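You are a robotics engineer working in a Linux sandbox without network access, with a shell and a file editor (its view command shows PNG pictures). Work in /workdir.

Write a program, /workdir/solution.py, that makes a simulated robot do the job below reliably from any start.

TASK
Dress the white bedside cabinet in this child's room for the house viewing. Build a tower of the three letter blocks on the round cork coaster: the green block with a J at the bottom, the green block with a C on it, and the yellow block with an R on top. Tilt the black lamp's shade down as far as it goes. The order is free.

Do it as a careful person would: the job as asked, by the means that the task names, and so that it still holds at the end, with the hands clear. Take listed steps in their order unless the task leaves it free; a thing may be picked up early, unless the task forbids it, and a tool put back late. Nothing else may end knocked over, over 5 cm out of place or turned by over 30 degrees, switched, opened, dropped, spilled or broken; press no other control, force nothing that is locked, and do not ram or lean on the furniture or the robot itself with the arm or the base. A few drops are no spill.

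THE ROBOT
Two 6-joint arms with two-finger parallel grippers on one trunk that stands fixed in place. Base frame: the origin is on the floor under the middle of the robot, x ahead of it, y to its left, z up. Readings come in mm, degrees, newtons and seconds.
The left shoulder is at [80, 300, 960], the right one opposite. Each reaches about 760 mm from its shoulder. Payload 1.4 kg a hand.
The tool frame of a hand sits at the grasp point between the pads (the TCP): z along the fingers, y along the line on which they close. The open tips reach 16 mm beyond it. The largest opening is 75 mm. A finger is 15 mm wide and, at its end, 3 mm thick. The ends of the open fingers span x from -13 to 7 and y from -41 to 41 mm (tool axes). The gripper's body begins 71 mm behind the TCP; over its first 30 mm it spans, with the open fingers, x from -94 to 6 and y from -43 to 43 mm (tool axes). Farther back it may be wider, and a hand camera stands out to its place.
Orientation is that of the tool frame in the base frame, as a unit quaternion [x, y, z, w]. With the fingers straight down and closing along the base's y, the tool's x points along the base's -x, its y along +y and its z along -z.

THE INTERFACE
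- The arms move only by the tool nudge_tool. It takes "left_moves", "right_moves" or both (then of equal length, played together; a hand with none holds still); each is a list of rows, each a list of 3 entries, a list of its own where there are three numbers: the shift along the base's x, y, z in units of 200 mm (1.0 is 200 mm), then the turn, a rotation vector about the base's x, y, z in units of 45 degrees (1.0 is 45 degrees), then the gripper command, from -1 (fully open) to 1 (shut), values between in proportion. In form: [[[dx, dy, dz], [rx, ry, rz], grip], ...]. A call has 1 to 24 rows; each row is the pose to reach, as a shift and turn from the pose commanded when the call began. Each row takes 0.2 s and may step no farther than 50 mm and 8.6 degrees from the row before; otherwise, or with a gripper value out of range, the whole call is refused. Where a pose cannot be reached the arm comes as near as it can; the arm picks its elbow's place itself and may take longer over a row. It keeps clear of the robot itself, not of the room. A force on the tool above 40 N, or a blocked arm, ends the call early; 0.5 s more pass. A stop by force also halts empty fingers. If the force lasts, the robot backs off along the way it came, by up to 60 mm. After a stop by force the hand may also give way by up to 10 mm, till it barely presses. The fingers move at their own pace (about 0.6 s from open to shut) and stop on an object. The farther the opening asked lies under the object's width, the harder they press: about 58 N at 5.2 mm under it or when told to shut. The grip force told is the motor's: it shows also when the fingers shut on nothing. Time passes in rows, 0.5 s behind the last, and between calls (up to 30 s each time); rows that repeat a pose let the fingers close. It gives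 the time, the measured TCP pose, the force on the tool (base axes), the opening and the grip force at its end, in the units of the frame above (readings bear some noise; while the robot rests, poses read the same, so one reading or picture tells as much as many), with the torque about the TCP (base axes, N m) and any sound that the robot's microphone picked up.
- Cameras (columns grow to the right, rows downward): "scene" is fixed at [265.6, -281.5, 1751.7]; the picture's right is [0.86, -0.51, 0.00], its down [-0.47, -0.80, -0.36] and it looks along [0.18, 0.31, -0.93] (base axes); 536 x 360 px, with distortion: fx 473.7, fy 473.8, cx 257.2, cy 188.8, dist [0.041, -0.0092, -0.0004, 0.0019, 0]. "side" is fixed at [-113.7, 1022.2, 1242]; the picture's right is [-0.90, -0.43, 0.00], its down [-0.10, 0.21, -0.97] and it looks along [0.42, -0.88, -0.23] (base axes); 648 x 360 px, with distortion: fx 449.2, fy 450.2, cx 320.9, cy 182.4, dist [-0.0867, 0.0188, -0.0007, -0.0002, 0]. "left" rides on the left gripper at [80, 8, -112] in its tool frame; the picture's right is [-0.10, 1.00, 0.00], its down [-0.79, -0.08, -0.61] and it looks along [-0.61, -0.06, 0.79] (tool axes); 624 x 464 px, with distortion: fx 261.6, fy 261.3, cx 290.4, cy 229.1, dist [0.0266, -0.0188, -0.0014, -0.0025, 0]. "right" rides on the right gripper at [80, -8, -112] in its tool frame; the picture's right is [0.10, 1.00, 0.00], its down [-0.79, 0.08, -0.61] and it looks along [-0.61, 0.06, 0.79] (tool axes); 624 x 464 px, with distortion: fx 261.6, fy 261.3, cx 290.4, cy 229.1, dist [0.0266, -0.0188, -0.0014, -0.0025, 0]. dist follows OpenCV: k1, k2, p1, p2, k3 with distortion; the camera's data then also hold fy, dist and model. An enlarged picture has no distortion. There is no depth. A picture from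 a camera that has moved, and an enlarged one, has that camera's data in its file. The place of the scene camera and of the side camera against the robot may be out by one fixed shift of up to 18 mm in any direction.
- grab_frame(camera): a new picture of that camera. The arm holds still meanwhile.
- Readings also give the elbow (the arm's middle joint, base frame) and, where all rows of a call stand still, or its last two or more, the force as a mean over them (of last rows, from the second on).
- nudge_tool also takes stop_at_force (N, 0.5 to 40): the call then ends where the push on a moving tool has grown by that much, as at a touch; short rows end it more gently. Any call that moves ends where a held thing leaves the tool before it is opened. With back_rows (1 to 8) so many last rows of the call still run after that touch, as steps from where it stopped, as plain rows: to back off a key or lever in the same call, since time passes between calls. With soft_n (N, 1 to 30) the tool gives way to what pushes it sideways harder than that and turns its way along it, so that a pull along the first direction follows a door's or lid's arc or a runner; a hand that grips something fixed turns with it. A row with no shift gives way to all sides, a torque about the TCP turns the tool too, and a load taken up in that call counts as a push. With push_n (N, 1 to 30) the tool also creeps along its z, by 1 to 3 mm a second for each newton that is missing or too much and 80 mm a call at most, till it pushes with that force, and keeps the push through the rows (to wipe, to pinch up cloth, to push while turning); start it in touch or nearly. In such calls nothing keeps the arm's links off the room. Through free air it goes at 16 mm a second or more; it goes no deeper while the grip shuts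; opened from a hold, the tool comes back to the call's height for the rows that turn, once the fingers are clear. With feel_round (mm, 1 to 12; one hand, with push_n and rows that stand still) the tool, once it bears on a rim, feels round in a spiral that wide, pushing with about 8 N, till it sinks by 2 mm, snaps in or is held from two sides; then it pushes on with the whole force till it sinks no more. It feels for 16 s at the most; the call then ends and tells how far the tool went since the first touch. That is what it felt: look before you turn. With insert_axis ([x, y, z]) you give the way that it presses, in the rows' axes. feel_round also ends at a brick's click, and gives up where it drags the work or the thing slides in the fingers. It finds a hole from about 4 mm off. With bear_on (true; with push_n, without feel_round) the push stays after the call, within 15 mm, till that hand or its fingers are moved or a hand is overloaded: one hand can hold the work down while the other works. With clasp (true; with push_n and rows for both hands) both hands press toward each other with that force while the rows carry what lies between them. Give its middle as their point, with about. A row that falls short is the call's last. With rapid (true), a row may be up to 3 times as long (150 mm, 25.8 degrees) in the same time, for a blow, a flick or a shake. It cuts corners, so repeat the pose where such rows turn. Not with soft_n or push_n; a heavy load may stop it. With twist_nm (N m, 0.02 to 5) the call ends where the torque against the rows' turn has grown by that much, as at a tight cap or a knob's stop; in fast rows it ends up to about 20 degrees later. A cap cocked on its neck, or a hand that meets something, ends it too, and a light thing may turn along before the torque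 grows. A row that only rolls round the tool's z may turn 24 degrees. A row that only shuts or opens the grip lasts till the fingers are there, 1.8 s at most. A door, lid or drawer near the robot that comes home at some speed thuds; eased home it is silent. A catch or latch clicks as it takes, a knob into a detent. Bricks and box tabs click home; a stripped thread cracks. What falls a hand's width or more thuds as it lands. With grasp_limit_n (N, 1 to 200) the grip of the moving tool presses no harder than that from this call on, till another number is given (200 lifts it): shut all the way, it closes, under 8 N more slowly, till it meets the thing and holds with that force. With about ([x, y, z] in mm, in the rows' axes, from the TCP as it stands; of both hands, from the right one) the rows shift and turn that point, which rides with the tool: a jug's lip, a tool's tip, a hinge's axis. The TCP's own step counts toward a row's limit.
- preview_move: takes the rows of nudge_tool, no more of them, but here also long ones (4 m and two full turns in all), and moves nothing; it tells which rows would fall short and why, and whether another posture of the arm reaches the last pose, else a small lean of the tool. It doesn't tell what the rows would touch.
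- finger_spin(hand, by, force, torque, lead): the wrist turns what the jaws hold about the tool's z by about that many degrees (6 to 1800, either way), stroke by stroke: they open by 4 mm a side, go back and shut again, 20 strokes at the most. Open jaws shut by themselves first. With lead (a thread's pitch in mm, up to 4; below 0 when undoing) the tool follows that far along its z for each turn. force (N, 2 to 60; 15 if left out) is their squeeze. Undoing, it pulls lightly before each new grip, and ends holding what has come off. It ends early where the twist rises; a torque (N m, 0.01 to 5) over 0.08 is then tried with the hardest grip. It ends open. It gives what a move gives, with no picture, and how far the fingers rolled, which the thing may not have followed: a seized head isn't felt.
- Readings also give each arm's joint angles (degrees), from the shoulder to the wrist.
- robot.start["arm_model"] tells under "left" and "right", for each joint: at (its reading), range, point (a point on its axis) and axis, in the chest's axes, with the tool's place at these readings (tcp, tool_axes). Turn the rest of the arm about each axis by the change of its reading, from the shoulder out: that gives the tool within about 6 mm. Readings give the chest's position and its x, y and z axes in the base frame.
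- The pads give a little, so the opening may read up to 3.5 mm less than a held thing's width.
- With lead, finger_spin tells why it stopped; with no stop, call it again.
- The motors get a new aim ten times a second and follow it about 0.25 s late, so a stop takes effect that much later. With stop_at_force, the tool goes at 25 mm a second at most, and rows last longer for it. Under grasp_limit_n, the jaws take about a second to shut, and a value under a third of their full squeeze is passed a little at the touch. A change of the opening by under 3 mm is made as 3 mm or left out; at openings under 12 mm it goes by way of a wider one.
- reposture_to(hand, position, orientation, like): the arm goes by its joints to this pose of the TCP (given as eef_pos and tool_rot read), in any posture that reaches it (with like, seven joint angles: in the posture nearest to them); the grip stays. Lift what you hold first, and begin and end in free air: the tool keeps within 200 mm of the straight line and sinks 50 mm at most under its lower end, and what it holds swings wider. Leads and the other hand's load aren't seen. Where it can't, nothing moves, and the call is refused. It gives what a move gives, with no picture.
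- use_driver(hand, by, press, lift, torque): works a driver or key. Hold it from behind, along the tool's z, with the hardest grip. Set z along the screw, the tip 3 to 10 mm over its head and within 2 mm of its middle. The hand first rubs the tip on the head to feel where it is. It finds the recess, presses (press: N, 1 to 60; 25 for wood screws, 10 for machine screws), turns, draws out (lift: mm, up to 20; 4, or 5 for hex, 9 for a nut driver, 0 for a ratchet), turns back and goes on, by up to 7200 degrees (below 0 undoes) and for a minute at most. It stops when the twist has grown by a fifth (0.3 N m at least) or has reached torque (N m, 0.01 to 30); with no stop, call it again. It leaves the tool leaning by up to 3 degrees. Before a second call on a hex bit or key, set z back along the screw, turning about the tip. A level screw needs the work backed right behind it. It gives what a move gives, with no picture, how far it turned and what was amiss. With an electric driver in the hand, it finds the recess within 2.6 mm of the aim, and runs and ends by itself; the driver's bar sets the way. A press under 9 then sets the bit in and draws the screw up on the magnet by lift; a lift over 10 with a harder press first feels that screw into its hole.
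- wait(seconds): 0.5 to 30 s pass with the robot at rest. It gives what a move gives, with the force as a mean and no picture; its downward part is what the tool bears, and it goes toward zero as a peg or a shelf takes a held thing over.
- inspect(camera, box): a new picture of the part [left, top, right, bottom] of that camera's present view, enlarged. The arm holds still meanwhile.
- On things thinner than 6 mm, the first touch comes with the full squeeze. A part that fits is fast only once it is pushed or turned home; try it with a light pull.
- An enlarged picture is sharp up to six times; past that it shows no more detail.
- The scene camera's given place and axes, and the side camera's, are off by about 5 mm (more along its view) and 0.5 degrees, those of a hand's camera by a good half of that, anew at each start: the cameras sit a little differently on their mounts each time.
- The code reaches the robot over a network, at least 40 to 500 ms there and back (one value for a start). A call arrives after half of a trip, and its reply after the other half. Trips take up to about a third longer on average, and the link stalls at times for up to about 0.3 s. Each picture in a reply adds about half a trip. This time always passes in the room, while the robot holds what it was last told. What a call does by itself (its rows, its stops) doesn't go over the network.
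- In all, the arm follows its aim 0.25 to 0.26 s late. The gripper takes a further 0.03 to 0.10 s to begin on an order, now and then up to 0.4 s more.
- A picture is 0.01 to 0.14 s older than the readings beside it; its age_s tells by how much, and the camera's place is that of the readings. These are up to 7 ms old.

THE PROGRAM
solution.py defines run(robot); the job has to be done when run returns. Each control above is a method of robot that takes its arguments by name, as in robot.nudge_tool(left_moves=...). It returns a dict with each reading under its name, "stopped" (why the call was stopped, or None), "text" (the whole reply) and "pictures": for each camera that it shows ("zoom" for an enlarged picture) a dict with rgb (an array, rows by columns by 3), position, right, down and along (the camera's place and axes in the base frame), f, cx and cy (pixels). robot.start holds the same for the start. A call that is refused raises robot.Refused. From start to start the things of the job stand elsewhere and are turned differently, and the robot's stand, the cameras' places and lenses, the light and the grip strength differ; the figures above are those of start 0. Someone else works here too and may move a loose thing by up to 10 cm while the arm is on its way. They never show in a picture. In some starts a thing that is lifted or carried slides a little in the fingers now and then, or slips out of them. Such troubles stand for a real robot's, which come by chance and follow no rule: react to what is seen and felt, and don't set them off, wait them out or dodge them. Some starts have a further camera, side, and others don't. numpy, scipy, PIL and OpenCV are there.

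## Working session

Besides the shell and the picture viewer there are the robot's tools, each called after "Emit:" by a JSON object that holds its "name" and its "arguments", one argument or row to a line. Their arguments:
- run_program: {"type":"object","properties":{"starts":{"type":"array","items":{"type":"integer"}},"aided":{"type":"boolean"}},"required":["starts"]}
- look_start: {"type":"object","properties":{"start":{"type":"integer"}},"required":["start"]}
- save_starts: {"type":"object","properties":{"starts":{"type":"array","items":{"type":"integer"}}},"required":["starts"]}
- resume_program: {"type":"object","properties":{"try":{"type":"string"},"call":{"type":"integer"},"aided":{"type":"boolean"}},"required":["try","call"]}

Start 0 reads:
t: 0.0
left_eef_pos: [396.5, 302.9, 886.0]
left_tool_rot: [0.0, 1.0, 0.003, -0.001]
left_contact_force: [-0.6, 0.0, -0.2]
left_moment: [0.01, 0.03, -0.02]
left_opening: 75.0
left_gripper_force: 0.0
left_joint angles: [-0.3, 26.6, 0.0, 93.1, 60.3, 90.3, -0.3]
left_elbow: [198.0, 300.8, 1196.1]
right_eef_pos: [398.0, -300.0, 884.6]
right_tool_rot: [-0.001, 1.0, 0.003, 0.003]
right_contact_force: [-1.2, 0.4, -0.4]
right_moment: [-0.01, -0.02, 0.03]
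right_opening: 75.0
right_gripper_force: 0.0
right_joint angles: [-0.1, 26.7, 0.0, 93.3, 59.7, 89.7, -0.3]
right_elbow: [199.0, -300.1, 1196.1]
chest position: [-0.1, -0.1, 960.0]
chest axes: [[1.0, 0.0, 0.0], [0.0, 1.0, 0.0], [0.0, 0.0, 1.0]]
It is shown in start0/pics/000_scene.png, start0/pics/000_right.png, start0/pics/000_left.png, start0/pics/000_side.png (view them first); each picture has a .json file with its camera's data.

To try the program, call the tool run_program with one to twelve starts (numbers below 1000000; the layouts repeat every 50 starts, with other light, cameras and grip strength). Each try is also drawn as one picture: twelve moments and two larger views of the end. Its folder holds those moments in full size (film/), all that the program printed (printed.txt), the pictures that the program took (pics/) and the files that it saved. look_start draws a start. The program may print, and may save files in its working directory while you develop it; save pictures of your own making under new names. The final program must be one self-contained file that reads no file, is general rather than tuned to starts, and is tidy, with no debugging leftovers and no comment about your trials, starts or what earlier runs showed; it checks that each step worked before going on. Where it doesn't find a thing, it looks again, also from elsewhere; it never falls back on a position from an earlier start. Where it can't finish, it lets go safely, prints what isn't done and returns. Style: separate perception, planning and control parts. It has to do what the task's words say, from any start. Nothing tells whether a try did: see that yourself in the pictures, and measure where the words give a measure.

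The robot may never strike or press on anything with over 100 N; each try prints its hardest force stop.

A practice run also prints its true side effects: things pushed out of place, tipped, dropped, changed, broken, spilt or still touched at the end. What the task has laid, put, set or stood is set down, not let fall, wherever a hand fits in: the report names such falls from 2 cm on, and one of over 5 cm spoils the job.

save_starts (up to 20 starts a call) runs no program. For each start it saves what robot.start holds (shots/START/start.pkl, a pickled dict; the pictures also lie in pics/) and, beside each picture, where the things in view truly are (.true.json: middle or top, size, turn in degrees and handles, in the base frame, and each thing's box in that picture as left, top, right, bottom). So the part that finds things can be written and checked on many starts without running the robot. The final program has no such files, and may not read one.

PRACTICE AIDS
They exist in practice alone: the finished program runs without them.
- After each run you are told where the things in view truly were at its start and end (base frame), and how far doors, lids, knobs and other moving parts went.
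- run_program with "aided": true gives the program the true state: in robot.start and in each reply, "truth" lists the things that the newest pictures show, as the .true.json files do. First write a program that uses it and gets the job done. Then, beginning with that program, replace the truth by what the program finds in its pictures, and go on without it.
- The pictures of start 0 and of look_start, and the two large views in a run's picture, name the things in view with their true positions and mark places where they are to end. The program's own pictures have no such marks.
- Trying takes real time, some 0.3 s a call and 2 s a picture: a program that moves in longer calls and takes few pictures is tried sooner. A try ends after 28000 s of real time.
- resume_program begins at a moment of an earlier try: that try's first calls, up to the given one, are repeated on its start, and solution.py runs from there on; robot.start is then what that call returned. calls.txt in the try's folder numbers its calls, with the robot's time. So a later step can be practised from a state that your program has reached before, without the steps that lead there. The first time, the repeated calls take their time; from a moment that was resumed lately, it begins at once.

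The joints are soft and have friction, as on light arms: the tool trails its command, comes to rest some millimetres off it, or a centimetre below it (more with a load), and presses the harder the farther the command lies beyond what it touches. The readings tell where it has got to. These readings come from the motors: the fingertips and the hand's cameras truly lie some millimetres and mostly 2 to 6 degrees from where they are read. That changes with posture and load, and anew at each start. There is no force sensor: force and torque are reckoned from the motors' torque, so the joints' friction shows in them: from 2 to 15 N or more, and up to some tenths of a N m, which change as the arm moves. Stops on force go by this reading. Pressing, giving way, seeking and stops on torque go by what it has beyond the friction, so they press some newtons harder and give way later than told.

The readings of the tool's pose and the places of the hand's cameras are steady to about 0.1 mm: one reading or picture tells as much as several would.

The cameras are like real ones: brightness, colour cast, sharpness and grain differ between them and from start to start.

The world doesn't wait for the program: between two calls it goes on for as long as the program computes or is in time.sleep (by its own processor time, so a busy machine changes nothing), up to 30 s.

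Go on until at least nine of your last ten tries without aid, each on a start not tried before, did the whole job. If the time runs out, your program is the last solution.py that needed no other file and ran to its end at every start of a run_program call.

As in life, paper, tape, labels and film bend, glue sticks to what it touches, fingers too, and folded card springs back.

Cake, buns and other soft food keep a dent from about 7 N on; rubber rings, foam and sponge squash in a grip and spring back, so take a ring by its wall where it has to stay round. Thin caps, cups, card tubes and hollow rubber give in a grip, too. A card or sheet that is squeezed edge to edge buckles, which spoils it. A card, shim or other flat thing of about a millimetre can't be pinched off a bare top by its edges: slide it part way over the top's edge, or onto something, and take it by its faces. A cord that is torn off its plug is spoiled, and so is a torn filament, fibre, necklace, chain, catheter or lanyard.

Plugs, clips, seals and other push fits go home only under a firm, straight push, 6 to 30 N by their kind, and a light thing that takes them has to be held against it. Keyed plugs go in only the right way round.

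```bash
cd /workdir; ls -laR . | head -60; nproc; free -g; python3 -c "import numpy, scipy, cv2, PIL; print(numpy.__version__, scipy.__version__, cv2.__version__, PIL.__version__)"; python3 --version; pip list 2>/dev/null
```

```text
.:
total 16
drwxr-xr-x  4 agent agent 4096 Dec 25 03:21 .
drwxr-xr-x 22 root  root  4096 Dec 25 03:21 ..
drwxr-xr-x  2 agent agent 4096 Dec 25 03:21 pics
drwxr-xr-x  3 agent agent 4096 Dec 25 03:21 start0

./pics:
total 8
drwxr-xr-x 2 agent agent 4096 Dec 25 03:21 .
drwxr-xr-x 4 agent agent 4096 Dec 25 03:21 ..

./start0:
total 12
drwxr-xr-x 3 agent agent 4096 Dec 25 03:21 .
drwxr-xr-x 4 agent agent 4096 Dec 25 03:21 ..
drwxr-xr-x 2 agent agent 4096 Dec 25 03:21 pics

./start0/pics:
total 1336
drwxr-xr-x 2 agent agent   4096 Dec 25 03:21 .
drwxr-xr-x 3 agent agent   4096 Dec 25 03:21 ..
-rw-r--r-- 1 agent agent    276 Jan  1  1970 000_left.json
-rw-r--r-- 1 agent agent 365793 Jan  1  1970 000_left.png
-rw-r--r-- 1 agent agent    275 Jan  1  1970 000_right.json
-rw-r--r-- 1 agent agent 356052 Jan  1  1970 000_right.png
-rw-r--r-- 1 agent agent    274 Jan  1  1970 000_scene.json
-rw-r--r-- 1 agent agent 268962 Jan  1  1970 000_scene.png
-rw-r--r-- 1 agent agent    278 Jan  1  1970 000_side.json
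-rw-r--r-- 1 agent agent 347205 Jan  1  1970 000_side.png
2
               total        used        free      shared  buff/cache   available
Mem:               3           0           3           0           0           3
Swap:              0           0           0
2.3.5 1.16.1 4.12.0 12.3.0
Python 3.13.15
```

View /workdir/start0/pics/000_scene.png

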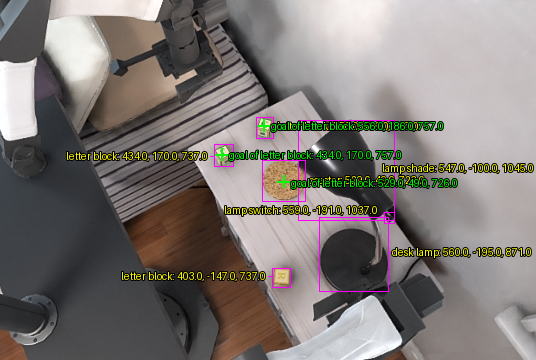

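View /workdir/start0/pics/000_right.png

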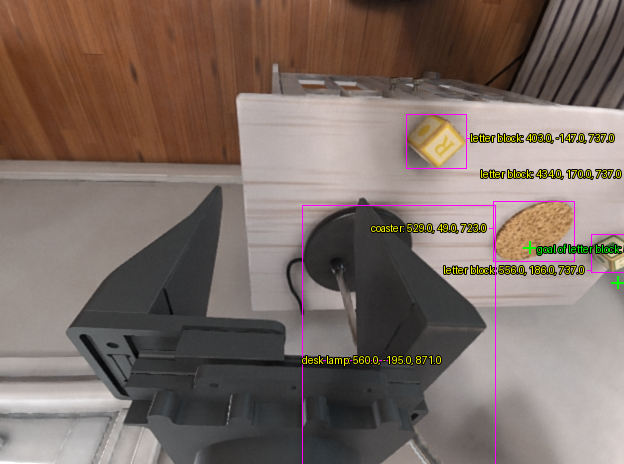

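View /workdir/start0/pics/000_left.png

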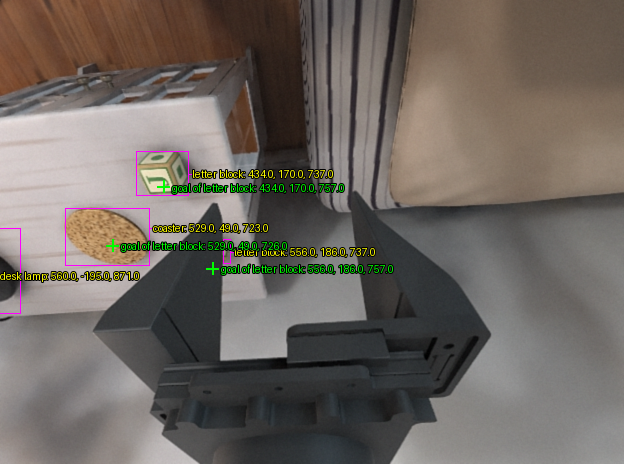

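View /workdir/start0/pics/000_side.png

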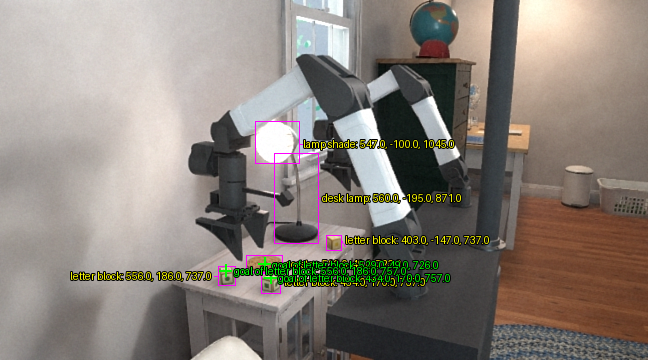

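Emit:
{"name": "save_starts", "arguments": {
  "starts": [0,1,2,3,4,5,6,7,8,9,10,11,12,13,14,15,16,17,18,19]
}}

```text
shots/0: start.pkl, pics/000_scene.true.json, pics/000_right.true.json, pics/000_left.true.json, pics/000_side.true.json
shots/1: start.pkl, pics/000_scene.true.json, pics/000_right.true.json, pics/000_left.true.json, pics/000_side.true.json
shots/2: start.pkl, pics/000_scene.true.json, pics/000_right.true.json, pics/000_left.true.json, pics/000_side.true.json
shots/3: start.pkl, pics/000_scene.true.json, pics/000_right.true.json, pics/000_left.true.json, pics/000_side.true.json
shots/4: start.pkl, pics/000_scene.true.json, pics/000_right.true.json, pics/000_left.true.json, pics/000_side.true.json
shots/5: start.pkl, pics/000_scene.true.json, pics/000_right.true.json, pics/000_left.true.json, pics/000_side.true.json
shots/6: start.pkl, pics/000_scene.true.json, pics/000_right.true.json, pics/000_left.true.json, pics/000_side.true.json
shots/7: start.pkl, pics/000_scene.true.json, pics/000_right.true.json, pics/000_left.true.json, pics/000_side.true.json
shots/8: start.pkl, pics/000_scene.true.json, pics/000_right.true.json, pics/000_left.true.json, pics/000_side.true.json
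shots/9: start.pkl, pics/000_scene.true.json, pics/000_right.true.json, pics/000_left.true.json, pics/000_side.true.json
shots/10: start.pkl, pics/000_scene.true.json, pics/000_right.true.json, pics/000_left.true.json, pics/000_side.true.json
shots/11: start.pkl, pics/000_scene.true.json, pics/000_right.true.json, pics/000_left.true.json, pics/000_side.true.json
shots/12: start.pkl, pics/000_scene.true.json, pics/000_right.true.json, pics/000_left.true.json, pics/000_side.true.json
shots/13: start.pkl, pics/000_scene.true.json, pics/000_right.true.json, pics/000_left.true.json, pics/000_side.true.json
shots/14: start.pkl, pics/000_scene.true.json, pics/000_right.true.json, pics/000_left.true.json
shots/15: start.pkl, pics/000_scene.true.json, pics/000_right.true.json, pics/000_left.true.json, pics/000_side.true.json
shots/16: start.pkl, pics/000_scene.true.json, pics/000_right.true.json, pics/000_left.true.json, pics/000_side.true.json
shots/17: start.pkl, pics/000_scene.true.json, pics/000_right.true.json, pics/000_left.true.json, pics/000_side.true.json
shots/18: start.pkl, pics/000_scene.true.json, pics/000_right.true.json, pics/000_left.true.json, pics/000_side.true.json
shots/19: start.pkl, pics/000_scene.true.json, pics/000_right.true.json, pics/000_left.true.json, pics/000_side.true.json
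```

```bash
cd /workdir; cat start0/pics/*.json; ls -R shots | head -40
```

```text
{"position": [316.1, 309.8, 998.0], "right": [0.0972, 0.9953, 0.0046], "down": [0.7876, -0.0797, 0.6111], "along": [0.6085, -0.0557, -0.7915], "f": 261.6, "cx": 290.4, "cy": 229.1, "fy": 261.3, "dist": [0.0266, -0.0188, -0.0014, -0.0025, 0], "model": "radial", "age_s": 0.044}{"position": [317.9, -308.6, 995.0], "right": [-0.1002, 0.995, 0.0044], "down": [0.7832, 0.0761, 0.6172], "along": [0.6137, 0.0652, -0.7868], "f": 261.6, "cx": 290.4, "cy": 229.1, "fy": 261.3, "dist": [0.0266, -0.0188, -0.0014, -0.0025, 0], "model": "radial", "age_s": 0.043}{"position": [265.6, -281.5, 1751.7], "right": [0.8612, -0.5082, 0.0], "down": [-0.474, -0.8033, -0.3606], "along": [0.1833, 0.3106, -0.9327], "f": 473.7, "cx": 257.2, "cy": 188.8, "fy": 473.8, "dist": [0.041, -0.0092, -0.0004, 0.0019, 0], "model": "radial", "age_s": 0.029}{"position": [-113.7, 1022.2, 1242.0], "right": [-0.9029, -0.4298, 0.0], "down": [-0.1002, 0.2104, -0.9725], "along": [0.4179, -0.8781, -0.233], "f": 449.2, "cx": 320.9, "cy": 182.4, "fy": 450.2, "dist": [-0.0867, 0.0188, -0.0007, -0.0002, 0], "model": "radial", "age_s": 0.025}shots:
0
1
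10
11
12
13
14
15
16
17
18
19
2
3
4
5
6
7
8
9

shots/0:
pics
start.pkl

shots/0/pics:
000_left.json
000_left.png
000_left.true.json
000_right.json
000_right.png
000_right.true.json
000_scene.json
000_scene.png
000_scene.true.json
000_side.json
000_side.png
000_side.true.json
```

```bash
cd /workdir; cat shots/0/pics/000_scene.true.json; echo; python3 -c "
import pickle, numpy as np
s=pickle.load(open('shots/0/start.pkl','rb'))
for k,v in s.items():
    if k=='pictures':
        for c,p in v.items(): print(c,{a:(b.shape if a=='rgb' else b) for a,b in p.items()})
    else: print(k,repr(v))
"
```

```text
{"time_s": 0.0, "things": [{"name": "letter block", "centre": [434.0, 170.0, 737.0], "size": [34.0, 34.0, 34.0], "yaw": 178.0, "tilt": 0, "foot_top_z": [720.0, 754.0], "box": [214, 144, 233, 166]}, {"name": "coaster", "top": [529.0, 49.0, 726.0], "size": [80.0, 80.0], "yaw": -19.0}, {"name": "letter block", "centre": [556.0, 186.0, 737.0], "size": [34.0, 34.0, 34.0], "yaw": -46.0, "tilt": 0, "foot_top_z": [720.0, 754.0], "box": [256, 117, 273, 138]}, {"name": "letter block", "centre": [403.0, -147.0, 737.0], "size": [34.0, 34.0, 34.0], "yaw": -125.0, "tilt": 0, "foot_top_z": [720.0, 754.0], "box": [272, 268, 290, 287]}, {"name": "lamp shade", "centre": [547.0, -100.0, 1045.0], "handles": [[554.0, -156.0, 1040.0]], "moves": "turns", "axis": [0.99, 0.14, 0.0], "pivot": [554.0, -150.0, 1017.0], "now": 33.0, "shut_open": [-30.0, 35.0], "box": [298, 120, 394, 220]}, {"name": "desk lamp", "centre": [560.0, -195.0, 871.0], "size": [148.0, 148.0, 303.0], "yaw": -82.0, "tilt": 0, "foot_top_z": [720.0, 1023.0], "box": [319, 217, 388, 291]}, {"name": "lamp switch", "centre": [559.0, -191.0, 1037.0], "handles": [[560.0, -194.0, 1037.0]], "moves": "turns", "axis": [0.14, -0.99, -0.09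], "pivot": [558.0, -180.0, 1038.0], "now": 90.0, "shut_open": [0.0, 90.0], "box": [384, 212, 394, 223]}, {"name": "coaster", "centre": [529.0, 49.0, 723.0], "size": [100.0, 100.0, 6.0], "yaw": -19.0, "tilt": 0, "foot_top_z": [720.0, 726.0], "box": [262, 160, 305, 201]}]}
stopped None
text 't: 0.0\nleft_eef_pos: [396.5, 302.9, 886.0]\nleft_tool_rot: [0.0, 1.0, 0.003, -0.001]\nleft_contact_force: [-0.6, 0.0, -0.2]\nleft_moment: [0.01, 0.03, -0.02]\nleft_opening: 75.0\nleft_gripper_force: 0.0\nleft_joint angles: [-0.3, 26.6, 0.0, 93.1, 60.3, 90.3, -0.3]\nleft_elbow: [198.0, 300.8, 1196.1]\nright_eef_pos: [398.0, -300.0, 884.6]\nright_tool_rot: [-0.001, 1.0, 0.003, 0.003]\nright_contact_force: [-1.2, 0.4, -0.4]\nright_moment: [-0.01, -0.02, 0.03]\nright_opening: 75.0\nright_gripper_force: 0.0\nright_joint angles: [-0.1, 26.7, 0.0, 93.3, 59.7, 89.7, -0.3]\nright_elbow: [199.0, -300.1, 1196.1]\nchest position: [-0.1, -0.1, 960.0]\nchest axes: [[1.0, 0.0, 0.0], [0.0, 1.0, 0.0], [0.0, 0.0, 1.0]]'
t 0.0
left_eef_pos [396.5, 302.9, 886.0]
left_tool_rot [0.0, 1.0, 0.003, -0.001]
left_contact_force [-0.6, 0.0, -0.2]
left_moment [0.01, 0.03, -0.02]
left_opening 75.0
left_gripper_force 0.0
left_joint angles [-0.3, 26.6, 0.0, 93.1, 60.3, 90.3, -0.3]
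left_elbow [198.0, 300.8, 1196.1]
right_eef_pos [398.0, -300.0, 884.6]
right_tool_rot [-0.001, 1.0, 0.003, 0.003]
right_contact_force [-1.2, 0.4, -0.4]
right_moment [-0.01, -0.02, 0.03]
right_opening 75.0
right_gripper_force 0.0
right_joint angles [-0.1, 26.7, 0.0, 93.3, 59.7, 89.7, -0.3]
right_elbow [199.0, -300.1, 1196.1]
chest position [-0.1, -0.1, 960.0]
chest axes [[1.0, 0.0, 0.0], [0.0, 1.0, 0.0], [0.0, 0.0, 1.0]]
scene {'position': array([ 265.6, -281.5, 1751.7]), 'right': array([ 0.8612, -0.5082,  0.    ]), 'down': array([-0.474 , -0.8033, -0.3606]), 'along': array([ 0.1833,  0.3106, -0.9327]), 'f': 473.7, 'cx': 257.2, 'cy': 188.8, 'fy': 473.8, 'dist': array([ 0.041 , -0.0092, -0.0004,  0.0019,  0.    ]), 'model': 'radial', 'age_s': 0.029, 'rgb': (360, 536, 3)}
right {'position': array([ 317.9, -308.6,  995. ]), 'right': array([-0.1002,  0.995 ,  0.0044]), 'down': array([0.7832, 0.0761, 0.6172]), 'along': array([ 0.6137,  0.0652, -0.7868]), 'f': 261.6, 'cx': 290.4, 'cy': 229.1, 'fy': 261.3, 'dist': array([ 0.0266, -0.0188, -0.0014, -0.0025,  0.    ]), 'model': 'radial', 'age_s': 0.043, 'rgb': (464, 624, 3)}
left {'position': array([316.1, 309.8, 998. ]), 'right': array([0.0972, 0.9953, 0.0046]), 'down': array([ 0.7876, -0.0797,  0.6111]), 'along': array([ 0.6085, -0.0557, -0.7915]), 'f': 261.6, 'cx': 290.4, 'cy': 229.1, 'fy': 261.3, 'dist': array([ 0.0266, -0.0188, -0.0014, -0.0025,  0.    ]), 'model': 'radial', 'age_s': 0.044, 'rgb': (464, 624, 3)}
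side {'position': array([-113.7, 1022.2, 1242. ]), 'right': array([-0.9029, -0.4298,  0.    ]), 'down': array([-0.1002,  0.2104, -0.9725]), 'along': array([ 0.4179, -0.8781, -0.233 ]), 'f': 449.2, 'cx': 320.9, 'cy': 182.4, 'fy': 450.2, 'dist': array([-0.0867,  0.0188, -0.0007, -0.0002,  0.    ]), 'model': 'radial', 'age_s': 0.025, 'rgb': (360, 648, 3)}
arm_model {'left': {'at': [-0.3, 26.64, 0.0, 93.13, 60.31, 90.32, -0.27], 'range': [[-148.0, 173.0], [-88.0, 118.0], [0.0, 0.0], [2.0, 175.0], [-88.0, 88.0], [2.0, 178.0], [-118.0, 118.0]], 'point': [[60.0, 300.0, -40.9], [80.0, 300.1, 0.0], [80.0, 300.1, 0.0], [198.4, 300.7, 236.0], [440.8, 302.0, 166.4], [480.2, 302.2, 92.3], [440.7, 302.2, 57.1]], 'axis': [[0.0, 0.0, -1.0], [-0.0053, 1.0, 0.0], [0.0, 0.0, 0.0], [-0.0053, 1.0, 0.0], [-0.0053, 1.0, 0.0], [1.0, 0.0053, -0.0015], [0.0015, -0.0056, 1.0]], 'slides': [False, False, False, False, False, False, False], 'tcp': [396.5, 302.9, -73.8], 'tool_axes': [[-1.0, -0.0006, 0.0015], [-0.0006, 1.0, 0.0056], [-0.0015, 0.0056, -1.0]]}, 'right': {'at': [-0.12, 26.72, 0.0, 93.34, 59.66, 89.68, -0.26], 'range': [[-148.0, 173.0], [-88.0, 118.0], [0.0, 0.0], [2.0, 175.0], [-88.0, 88.0], [2.0, 178.0], [-118.0, 118.0]], 'point': [[60.0, -300.0, -40.9], [80.0, -300.0, 0.0], [80.0, -300.0, 0.0], [198.7, -300.3, 235.8], [440.8, -300.7, 165.0], [480.7, -300.8, 91.2], [441.3, -300.6, 55.7]], 'axis': [[0.0, 0.0, 1.0], [0.002, 1.0, 0.0], [0.0, 0.0, 0.0], [0.002, 1.0, 0.0], [0.002, 1.0, 0.0], [-1.0, 0.002, -0.0049], [0.0049, 0.0056, -1.0]], 'slides': [False, False, False, False, False, False, False], 'tcp': [398.0, -300.0, -75.5], 'tool_axes': [[-1.0, -0.0026, -0.0049], [-0.0026, 1.0, 0.0056], [0.0049, 0.0056, -1.0]]}}
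```

Emit:
{"name": "save_starts", "arguments": {
  "starts": [20,21,22,23,24,25,26,27,28,29,30,31,32,33,34,35,36,37,38,39]
}}

```text
shots/20: start.pkl, pics/000_scene.true.json, pics/000_right.true.json, pics/000_left.true.json, pics/000_side.true.json
shots/21: start.pkl, pics/000_scene.true.json, pics/000_right.true.json, pics/000_left.true.json, pics/000_side.true.json
shots/22: start.pkl, pics/000_scene.true.json, pics/000_right.true.json, pics/000_left.true.json, pics/000_side.true.json
shots/23: start.pkl, pics/000_scene.true.json, pics/000_right.true.json, pics/000_left.true.json, pics/000_side.true.json
shots/24: start.pkl, pics/000_scene.true.json, pics/000_right.true.json, pics/000_left.true.json, pics/000_side.true.json
shots/25: start.pkl, pics/000_scene.true.json, pics/000_right.true.json, pics/000_left.true.json, pics/000_side.true.json
shots/26: start.pkl, pics/000_scene.true.json, pics/000_right.true.json, pics/000_left.true.json, pics/000_side.true.json
shots/27: start.pkl, pics/000_scene.true.json, pics/000_right.true.json, pics/000_left.true.json, pics/000_side.true.json
shots/28: start.pkl, pics/000_scene.true.json, pics/000_right.true.json, pics/000_left.true.json, pics/000_side.true.json
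shots/29: start.pkl, pics/000_scene.true.json, pics/000_right.true.json, pics/000_left.true.json, pics/000_side.true.json
shots/30: start.pkl, pics/000_scene.true.json, pics/000_right.true.json, pics/000_left.true.json, pics/000_side.true.json
shots/31: start.pkl, pics/000_scene.true.json, pics/000_right.true.json, pics/000_left.true.json, pics/000_side.true.json
shots/32: start.pkl, pics/000_scene.true.json, pics/000_right.true.json, pics/000_left.true.json, pics/000_side.true.json
shots/33: start.pkl, pics/000_scene.true.json, pics/000_right.true.json, pics/000_left.true.json, pics/000_side.true.json
shots/34: start.pkl, pics/000_scene.true.json, pics/000_right.true.json, pics/000_left.true.json, pics/000_side.true.json
shots/35: start.pkl, pics/000_scene.true.json, pics/000_right.true.json, pics/000_left.true.json, pics/000_side.true.json
shots/36: start.pkl, pics/000_scene.true.json, pics/000_right.true.json, pics/000_left.true.json, pics/000_side.true.json
shots/37: start.pkl, pics/000_scene.true.json, pics/000_right.true.json, pics/000_left.true.json, pics/000_side.true.json
shots/38: start.pkl, pics/000_scene.true.json, pics/000_right.true.json, pics/000_left.true.json, pics/000_side.true.json
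shots/39: start.pkl, pics/000_scene.true.json, pics/000_right.true.json, pics/000_left.true.json, pics/000_side.true.json
```

Emit:
{"name": "save_starts", "arguments": {
  "starts": [40,41,42,43,44,45,46,47,48,49]
}}

```text
shots/40: start.pkl, pics/000_scene.true.json, pics/000_right.true.json, pics/000_left.true.json, pics/000_side.true.json
shots/41: start.pkl, pics/000_scene.true.json, pics/000_right.true.json, pics/000_left.true.json, pics/000_side.true.json
shots/42: start.pkl, pics/000_scene.true.json, pics/000_right.true.json, pics/000_left.true.json, pics/000_side.true.json
shots/43: start.pkl, pics/000_scene.true.json, pics/000_right.true.json, pics/000_left.true.json, pics/000_side.true.json
shots/44: start.pkl, pics/000_scene.true.json, pics/000_right.true.json, pics/000_left.true.json, pics/000_side.true.json
shots/45: start.pkl, pics/000_scene.true.json, pics/000_right.true.json, pics/000_left.true.json, pics/000_side.true.json
shots/46: start.pkl, pics/000_scene.true.json, pics/000_right.true.json, pics/000_left.true.json, pics/000_side.true.json
shots/47: start.pkl, pics/000_scene.true.json, pics/000_right.true.json, pics/000_left.true.json, pics/000_side.true.json
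shots/48: start.pkl, pics/000_scene.true.json, pics/000_right.true.json, pics/000_left.true.json, pics/000_side.true.json
shots/49: start.pkl, pics/000_scene.true.json, pics/000_right.true.json, pics/000_left.true.json, pics/000_side.true.json
```

```bash
cd /workdir; mkdir -p dev view; cat > dev/common.py <<'E'
import pickle, json, glob, numpy as np, cv2, os
def load(n):
    s=pickle.load(open(f'/workdir/shots/{n}/start.pkl','rb'))
    things=[]
    for f in sorted(glob.glob(f'/workdir/shots/{n}/pics/*.true.json')):
        for t in json.load(open(f))['things']:
            if 'centre' not in t: continue
            if not any(u['name']==t['name'] and u['centre']==t['centre'] for u in things): things.append(t)
    return s,things
def save(name,rgb): cv2.imwrite('/workdir/view/'+name,cv2.cvtColor(np.ascontiguousarray(rgb),cv2.COLOR_RGB2BGR))
def grid(ims,cols):
    h=max(i.shape[0] for i in ims); w=max(i.shape[1] for i in ims)
    rows=(len(ims)+cols-1)//cols
    G=np.zeros((rows*h,cols*w,3),np.uint8)
    for k,i in enumerate(ims):
        G[k//cols*h:k//cols*h+i.shape[0],k%cols*w:k%cols*w+i.shape[1]]=i
    return G
E
cd dev; python3 -c "
from common import *
for n in range(40):
    s,T=load(n)
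    g=lambda nm:[t for t in T if t['name']==nm]
    sh=g('lamp shade')[0]; l=g('desk lamp')[0]; c=g('coaster')[0]
    print(n,'side' in s['pictures'],'lamp',l['centre'],l['yaw'],'piv',sh['pivot'],sh['now'],sh['shut_open'],'co',c['centre'],c['size'][0],[ (b['centre'][:2],b['yaw'],b['size'][0]) for b in g('letter block')], set(t['name'] for t in T)-{'lamp shade','desk lamp','coaster','letter block','lamp switch'})
"
```

```text
0 True lamp [560.0, -195.0, 871.0] -82.0 piv [554.0, -150.0, 1017.0] 33.0 [-30.0, 35.0] co [529.0, 49.0, 723.0] 100.0 [([434.0, 170.0], 178.0, 34.0), ([556.0, 186.0], -46.0, 34.0), ([403.0, -147.0], -125.0, 34.0)] set()
1 True lamp [560.0, -195.0, 871.0] -82.0 piv [554.0, -150.0, 1017.0] 33.0 [-30.0, 35.0] co [583.0, 24.0, 723.0] 100.0 [([405.0, 112.0], 0.0, 34.0), ([627.0, 145.0], -17.0, 34.0), ([394.0, -88.0], -46.0, 34.0)] set()
2 True lamp [560.0, -145.0, 871.0] -82.0 piv [554.0, -100.0, 1017.0] 33.0 [-30.0, 35.0] co [575.0, 58.0, 723.0] 100.0 [([472.0, 119.0], -99.0, 34.0), ([616.0, 205.0], -52.0, 34.0), ([409.0, -46.0], -170.0, 34.0)] set()
3 True lamp [510.0, -195.0, 871.0] -82.0 piv [504.0, -150.0, 1017.0] 33.0 [-30.0, 35.0] co [488.0, -22.0, 723.0] 100.0 [([382.0, 171.0], 107.0, 34.0), ([599.0, 212.0], 157.0, 34.0), ([364.0, -48.0], 7.0, 34.0)] set()
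4 True lamp [610.0, -195.0, 871.0] -82.0 piv [604.0, -150.0, 1017.0] 33.0 [-30.0, 35.0] co [525.0, 72.0, 723.0] 100.0 [([512.0, 197.0], -49.0, 34.0), ([580.0, 198.0], -90.0, 34.0), ([469.0, -129.0], 82.0, 34.0)] set()
5 True lamp [560.0, -195.0, 871.0] -82.0 piv [554.0, -150.0, 1017.0] 33.0 [-30.0, 35.0] co [436.0, 44.0, 723.0] 100.0 [([411.0, 184.0], -129.0, 34.0), ([618.0, 173.0], -131.0, 34.0), ([415.0, -67.0], -99.0, 34.0)] set()
6 True lamp [610.0, -195.0, 871.0] -82.0 piv [604.0, -150.0, 1017.0] 33.0 [-30.0, 35.0] co [590.0, 0.0, 723.0] 100.0 [([437.0, 121.0], 109.0, 34.0), ([618.0, 214.0], -77.0, 34.0), ([441.0, -96.0], 173.0, 34.0)] set()
7 True lamp [560.0, -145.0, 871.0] -82.0 piv [554.0, -100.0, 1017.0] 33.0 [-30.0, 35.0] co [535.0, 45.0, 723.0] 100.0 [([389.0, 132.0], 67.0, 34.0), ([567.0, 267.0], -25.0, 34.0), ([428.0, -70.0], -49.0, 34.0)] set()
8 True lamp [560.0, -195.0, 871.0] -82.0 piv [554.0, -150.0, 1017.0] 33.0 [-30.0, 35.0] co [500.0, 60.0, 723.0] 100.0 [([478.0, 224.0], 4.0, 34.0), ([585.0, 81.0], 163.0, 34.0), ([474.0, -40.0], -167.0, 34.0)] set()
9 True lamp [610.0, -195.0, 871.0] -82.0 piv [604.0, -150.0, 1017.0] 33.0 [-30.0, 35.0] co [586.0, 61.0, 723.0] 100.0 [([451.0, 222.0], 148.0, 34.0), ([620.0, 189.0], 28.0, 34.0), ([447.0, 42.0], 106.0, 34.0)] set()
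10 True lamp [560.0, -195.0, 871.0] -82.0 piv [554.0, -150.0, 1017.0] 33.0 [-30.0, 35.0] co [526.0, 93.0, 723.0] 100.0 [([420.0, 197.0], -109.0, 34.0), ([648.0, 171.0], -115.0, 34.0), ([455.0, -51.0], -39.0, 34.0)] set()
11 True lamp [560.0, -245.0, 871.0] -82.0 piv [554.0, -200.0, 1017.0] 33.0 [-30.0, 35.0] co [493.0, -10.0, 723.0] 100.0 [([434.0, 162.0], -157.0, 34.0), ([546.0, 135.0], -95.0, 34.0), ([390.0, -47.0], 179.0, 34.0)] set()
12 True lamp [610.0, -195.0, 871.0] -82.0 piv [604.0, -150.0, 1017.0] 33.0 [-30.0, 35.0] co [620.0, 31.0, 723.0] 100.0 [([612.0, 183.0], -106.0, 34.0), ([710.0, 132.0], -150.0, 34.0), ([463.0, -60.0], 170.0, 34.0)] set()
13 True lamp [610.0, -195.0, 871.0] -82.0 piv [604.0, -150.0, 1017.0] 33.0 [-30.0, 35.0] co [487.0, 60.0, 723.0] 100.0 [([553.0, 197.0], 114.0, 34.0), ([708.0, 94.0], 10.0, 34.0), ([449.0, -89.0], -99.0, 34.0)] set()
14 False lamp [560.0, -245.0, 871.0] -82.0 piv [554.0, -200.0, 1017.0] 33.0 [-30.0, 35.0] co [559.0, -23.0, 723.0] 100.0 [([490.0, 112.0], 47.0, 34.0), ([663.0, 71.0], 46.0, 34.0), ([419.0, -91.0], 25.0, 34.0)] set()
15 True lamp [610.0, -195.0, 871.0] -82.0 piv [604.0, -150.0, 1017.0] 33.0 [-30.0, 35.0] co [543.0, 153.0, 723.0] 100.0 [([435.0, 225.0], 91.0, 34.0), ([663.0, 203.0], -150.0, 34.0), ([525.0, -47.0], -11.0, 34.0)] set()
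16 True lamp [610.0, -195.0, 871.0] -82.0 piv [604.0, -150.0, 1017.0] 33.0 [-30.0, 35.0] co [590.0, 65.0, 723.0] 100.0 [([543.0, 207.0], 87.0, 34.0), ([723.0, 96.0], -30.0, 34.0), ([572.0, -59.0], -55.0, 34.0)] set()
17 True lamp [510.0, -145.0, 871.0] -82.0 piv [504.0, -100.0, 1017.0] 33.0 [-30.0, 35.0] co [483.0, 113.0, 723.0] 100.0 [([353.0, 223.0], 124.0, 34.0), ([568.0, 262.0], -36.0, 34.0), ([356.0, 89.0], 66.0, 34.0)] set()
18 True lamp [560.0, -145.0, 871.0] -82.0 piv [554.0, -100.0, 1017.0] 33.0 [-30.0, 35.0] co [533.0, 87.0, 723.0] 100.0 [([431.0, 243.0], -62.0, 34.0), ([569.0, 256.0], 171.0, 34.0), ([428.0, -76.0], 103.0, 34.0)] set()
19 True lamp [560.0, -245.0, 871.0] -82.0 piv [554.0, -200.0, 1017.0] 33.0 [-30.0, 35.0] co [561.0, -5.0, 723.0] 100.0 [([499.0, 172.0], 142.0, 34.0), ([663.0, 46.0], 86.0, 34.0), ([420.0, -140.0], 110.0, 34.0)] set()
20 True lamp [610.0, -195.0, 871.0] -82.0 piv [604.0, -150.0, 1017.0] 33.0 [-30.0, 35.0] co [599.0, -3.0, 723.0] 100.0 [([545.0, 192.0], -37.0, 34.0), ([621.0, 156.0], 91.0, 34.0), ([449.0, -69.0], -25.0, 34.0)] set()
21 True lamp [560.0, -195.0, 871.0] -82.0 piv [554.0, -150.0, 1017.0] 33.0 [-30.0, 35.0] co [530.0, 22.0, 723.0] 100.0 [([495.0, 189.0], -50.0, 34.0), ([662.0, 141.0], -172.0, 34.0), ([390.0, -12.0], 153.0, 34.0)] set()
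22 True lamp [560.0, -245.0, 871.0] -82.0 piv [554.0, -200.0, 1017.0] 33.0 [-30.0, 35.0] co [500.0, 10.0, 723.0] 100.0 [([397.0, 76.0], -170.0, 34.0), ([519.0, 165.0], 88.0, 34.0), ([413.0, -5.0], 90.0, 34.0)] set()
23 True lamp [560.0, -145.0, 871.0] -82.0 piv [554.0, -100.0, 1017.0] 33.0 [-30.0, 35.0] co [562.0, 26.0, 723.0] 100.0 [([518.0, 133.0], -89.0, 34.0), ([651.0, 156.0], 19.0, 34.0), ([409.0, -56.0], -163.0, 34.0)] set()
24 True lamp [510.0, -195.0, 871.0] -82.0 piv [504.0, -150.0, 1017.0] 33.0 [-30.0, 35.0] co [450.0, 60.0, 723.0] 100.0 [([536.0, 118.0], -55.0, 34.0), ([603.0, 186.0], 46.0, 34.0), ([347.0, -27.0], -121.0, 34.0)] set()
25 True lamp [560.0, -245.0, 871.0] -82.0 piv [554.0, -200.0, 1017.0] 33.0 [-30.0, 35.0] co [530.0, 10.0, 723.0] 100.0 [([459.0, 115.0], -32.0, 34.0), ([658.0, 78.0], -36.0, 34.0), ([436.0, -120.0], 66.0, 34.0)] set()
26 True lamp [510.0, -195.0, 871.0] -82.0 piv [504.0, -150.0, 1017.0] 33.0 [-30.0, 35.0] co [397.0, 60.0, 723.0] 100.0 [([419.0, 151.0], -156.0, 34.0), ([530.0, 159.0], -107.0, 34.0), ([374.0, -145.0], 54.0, 34.0)] set()
27 True lamp [610.0, -195.0, 871.0] -82.0 piv [604.0, -150.0, 1017.0] 33.0 [-30.0, 35.0] co [598.0, -7.0, 723.0] 100.0 [([541.0, 150.0], 72.0, 34.0), ([660.0, 136.0], -47.0, 34.0), ([495.0, -73.0], 24.0, 34.0)] set()
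28 True lamp [610.0, -245.0, 871.0] -82.0 piv [604.0, -200.0, 1017.0] 33.0 [-30.0, 35.0] co [633.0, 0.0, 723.0] 100.0 [([448.0, 114.0], 37.0, 34.0), ([672.0, 148.0], -19.0, 34.0), ([484.0, -123.0], 127.0, 34.0)] set()
29 True lamp [560.0, -195.0, 871.0] -82.0 piv [554.0, -150.0, 1017.0] 33.0 [-30.0, 35.0] co [571.0, 23.0, 723.0] 100.0 [([485.0, 206.0], -171.0, 34.0), ([619.0, 214.0], 153.0, 34.0), ([464.0, -36.0], -32.0, 34.0)] set()
30 True lamp [560.0, -245.0, 871.0] -82.0 piv [554.0, -200.0, 1017.0] 33.0 [-30.0, 35.0] co [538.0, 0.0, 723.0] 100.0 [([527.0, 107.0], 120.0, 34.0), ([672.0, 97.0], -24.0, 34.0), ([484.0, -122.0], 155.0, 34.0)] set()
31 True lamp [560.0, -245.0, 871.0] -82.0 piv [554.0, -200.0, 1017.0] 33.0 [-30.0, 35.0] co [532.0, -16.0, 723.0] 100.0 [([394.0, 46.0], -64.0, 34.0), ([585.0, 168.0], 34.0, 34.0), ([437.0, -168.0], 28.0, 34.0)] set()
32 True lamp [560.0, -195.0, 871.0] -82.0 piv [554.0, -150.0, 1017.0] 33.0 [-30.0, 35.0] co [539.0, -4.0, 723.0] 100.0 [([530.0, 162.0], -59.0, 34.0), ([629.0, 159.0], 166.0, 34.0), ([403.0, -38.0], 43.0, 34.0)] set()
33 True lamp [560.0, -195.0, 871.0] -82.0 piv [554.0, -150.0, 1017.0] 33.0 [-30.0, 35.0] co [566.0, 70.0, 723.0] 100.0 [([510.0, 191.0], 134.0, 34.0), ([680.0, 155.0], -55.0, 34.0), ([405.0, -37.0], 56.0, 34.0)] set()
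34 True lamp [560.0, -245.0, 871.0] -82.0 piv [554.0, -200.0, 1017.0] 33.0 [-30.0, 35.0] co [518.0, -62.0, 723.0] 100.0 [([572.0, 118.0], 146.0, 34.0), ([666.0, 63.0], 19.0, 34.0), ([439.0, -169.0], -21.0, 34.0)] set()
35 True lamp [560.0, -145.0, 871.0] -82.0 piv [554.0, -100.0, 1017.0] 33.0 [-30.0, 35.0] co [567.0, 125.0, 723.0] 100.0 [([489.0, 269.0], -171.0, 34.0), ([612.0, 254.0], 98.0, 34.0), ([393.0, -33.0], -43.0, 34.0)] set()
36 True lamp [610.0, -245.0, 871.0] -82.0 piv [604.0, -200.0, 1017.0] 33.0 [-30.0, 35.0] co [499.0, 19.0, 723.0] 100.0 [([571.0, 148.0], -19.0, 34.0), ([712.0, 71.0], 111.0, 34.0), ([448.0, -90.0], 39.0, 34.0)] set()
37 True lamp [560.0, -145.0, 871.0] -82.0 piv [554.0, -100.0, 1017.0] 33.0 [-30.0, 35.0] co [606.0, 84.0, 723.0] 100.0 [([455.0, 205.0], 65.0, 34.0), ([626.0, 245.0], 78.0, 34.0), ([422.0, -48.0], -138.0, 34.0)] set()
38 True lamp [610.0, -195.0, 871.0] -82.0 piv [604.0, -150.0, 1017.0] 33.0 [-30.0, 35.0] co [608.0, -3.0, 723.0] 100.0 [([521.0, 112.0], 29.0, 34.0), ([675.0, 101.0], 116.0, 34.0), ([475.0, -99.0], -63.0, 34.0)] set()
39 True lamp [560.0, -145.0, 871.0] -82.0 piv [554.0, -100.0, 1017.0] 33.0 [-30.0, 35.0] co [524.0, 138.0, 723.0] 100.0 [([499.0, 248.0], -8.0, 34.0), ([639.0, 181.0], -164.0, 34.0), ([483.0, 44.0], -151.0, 34.0)] set()
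```

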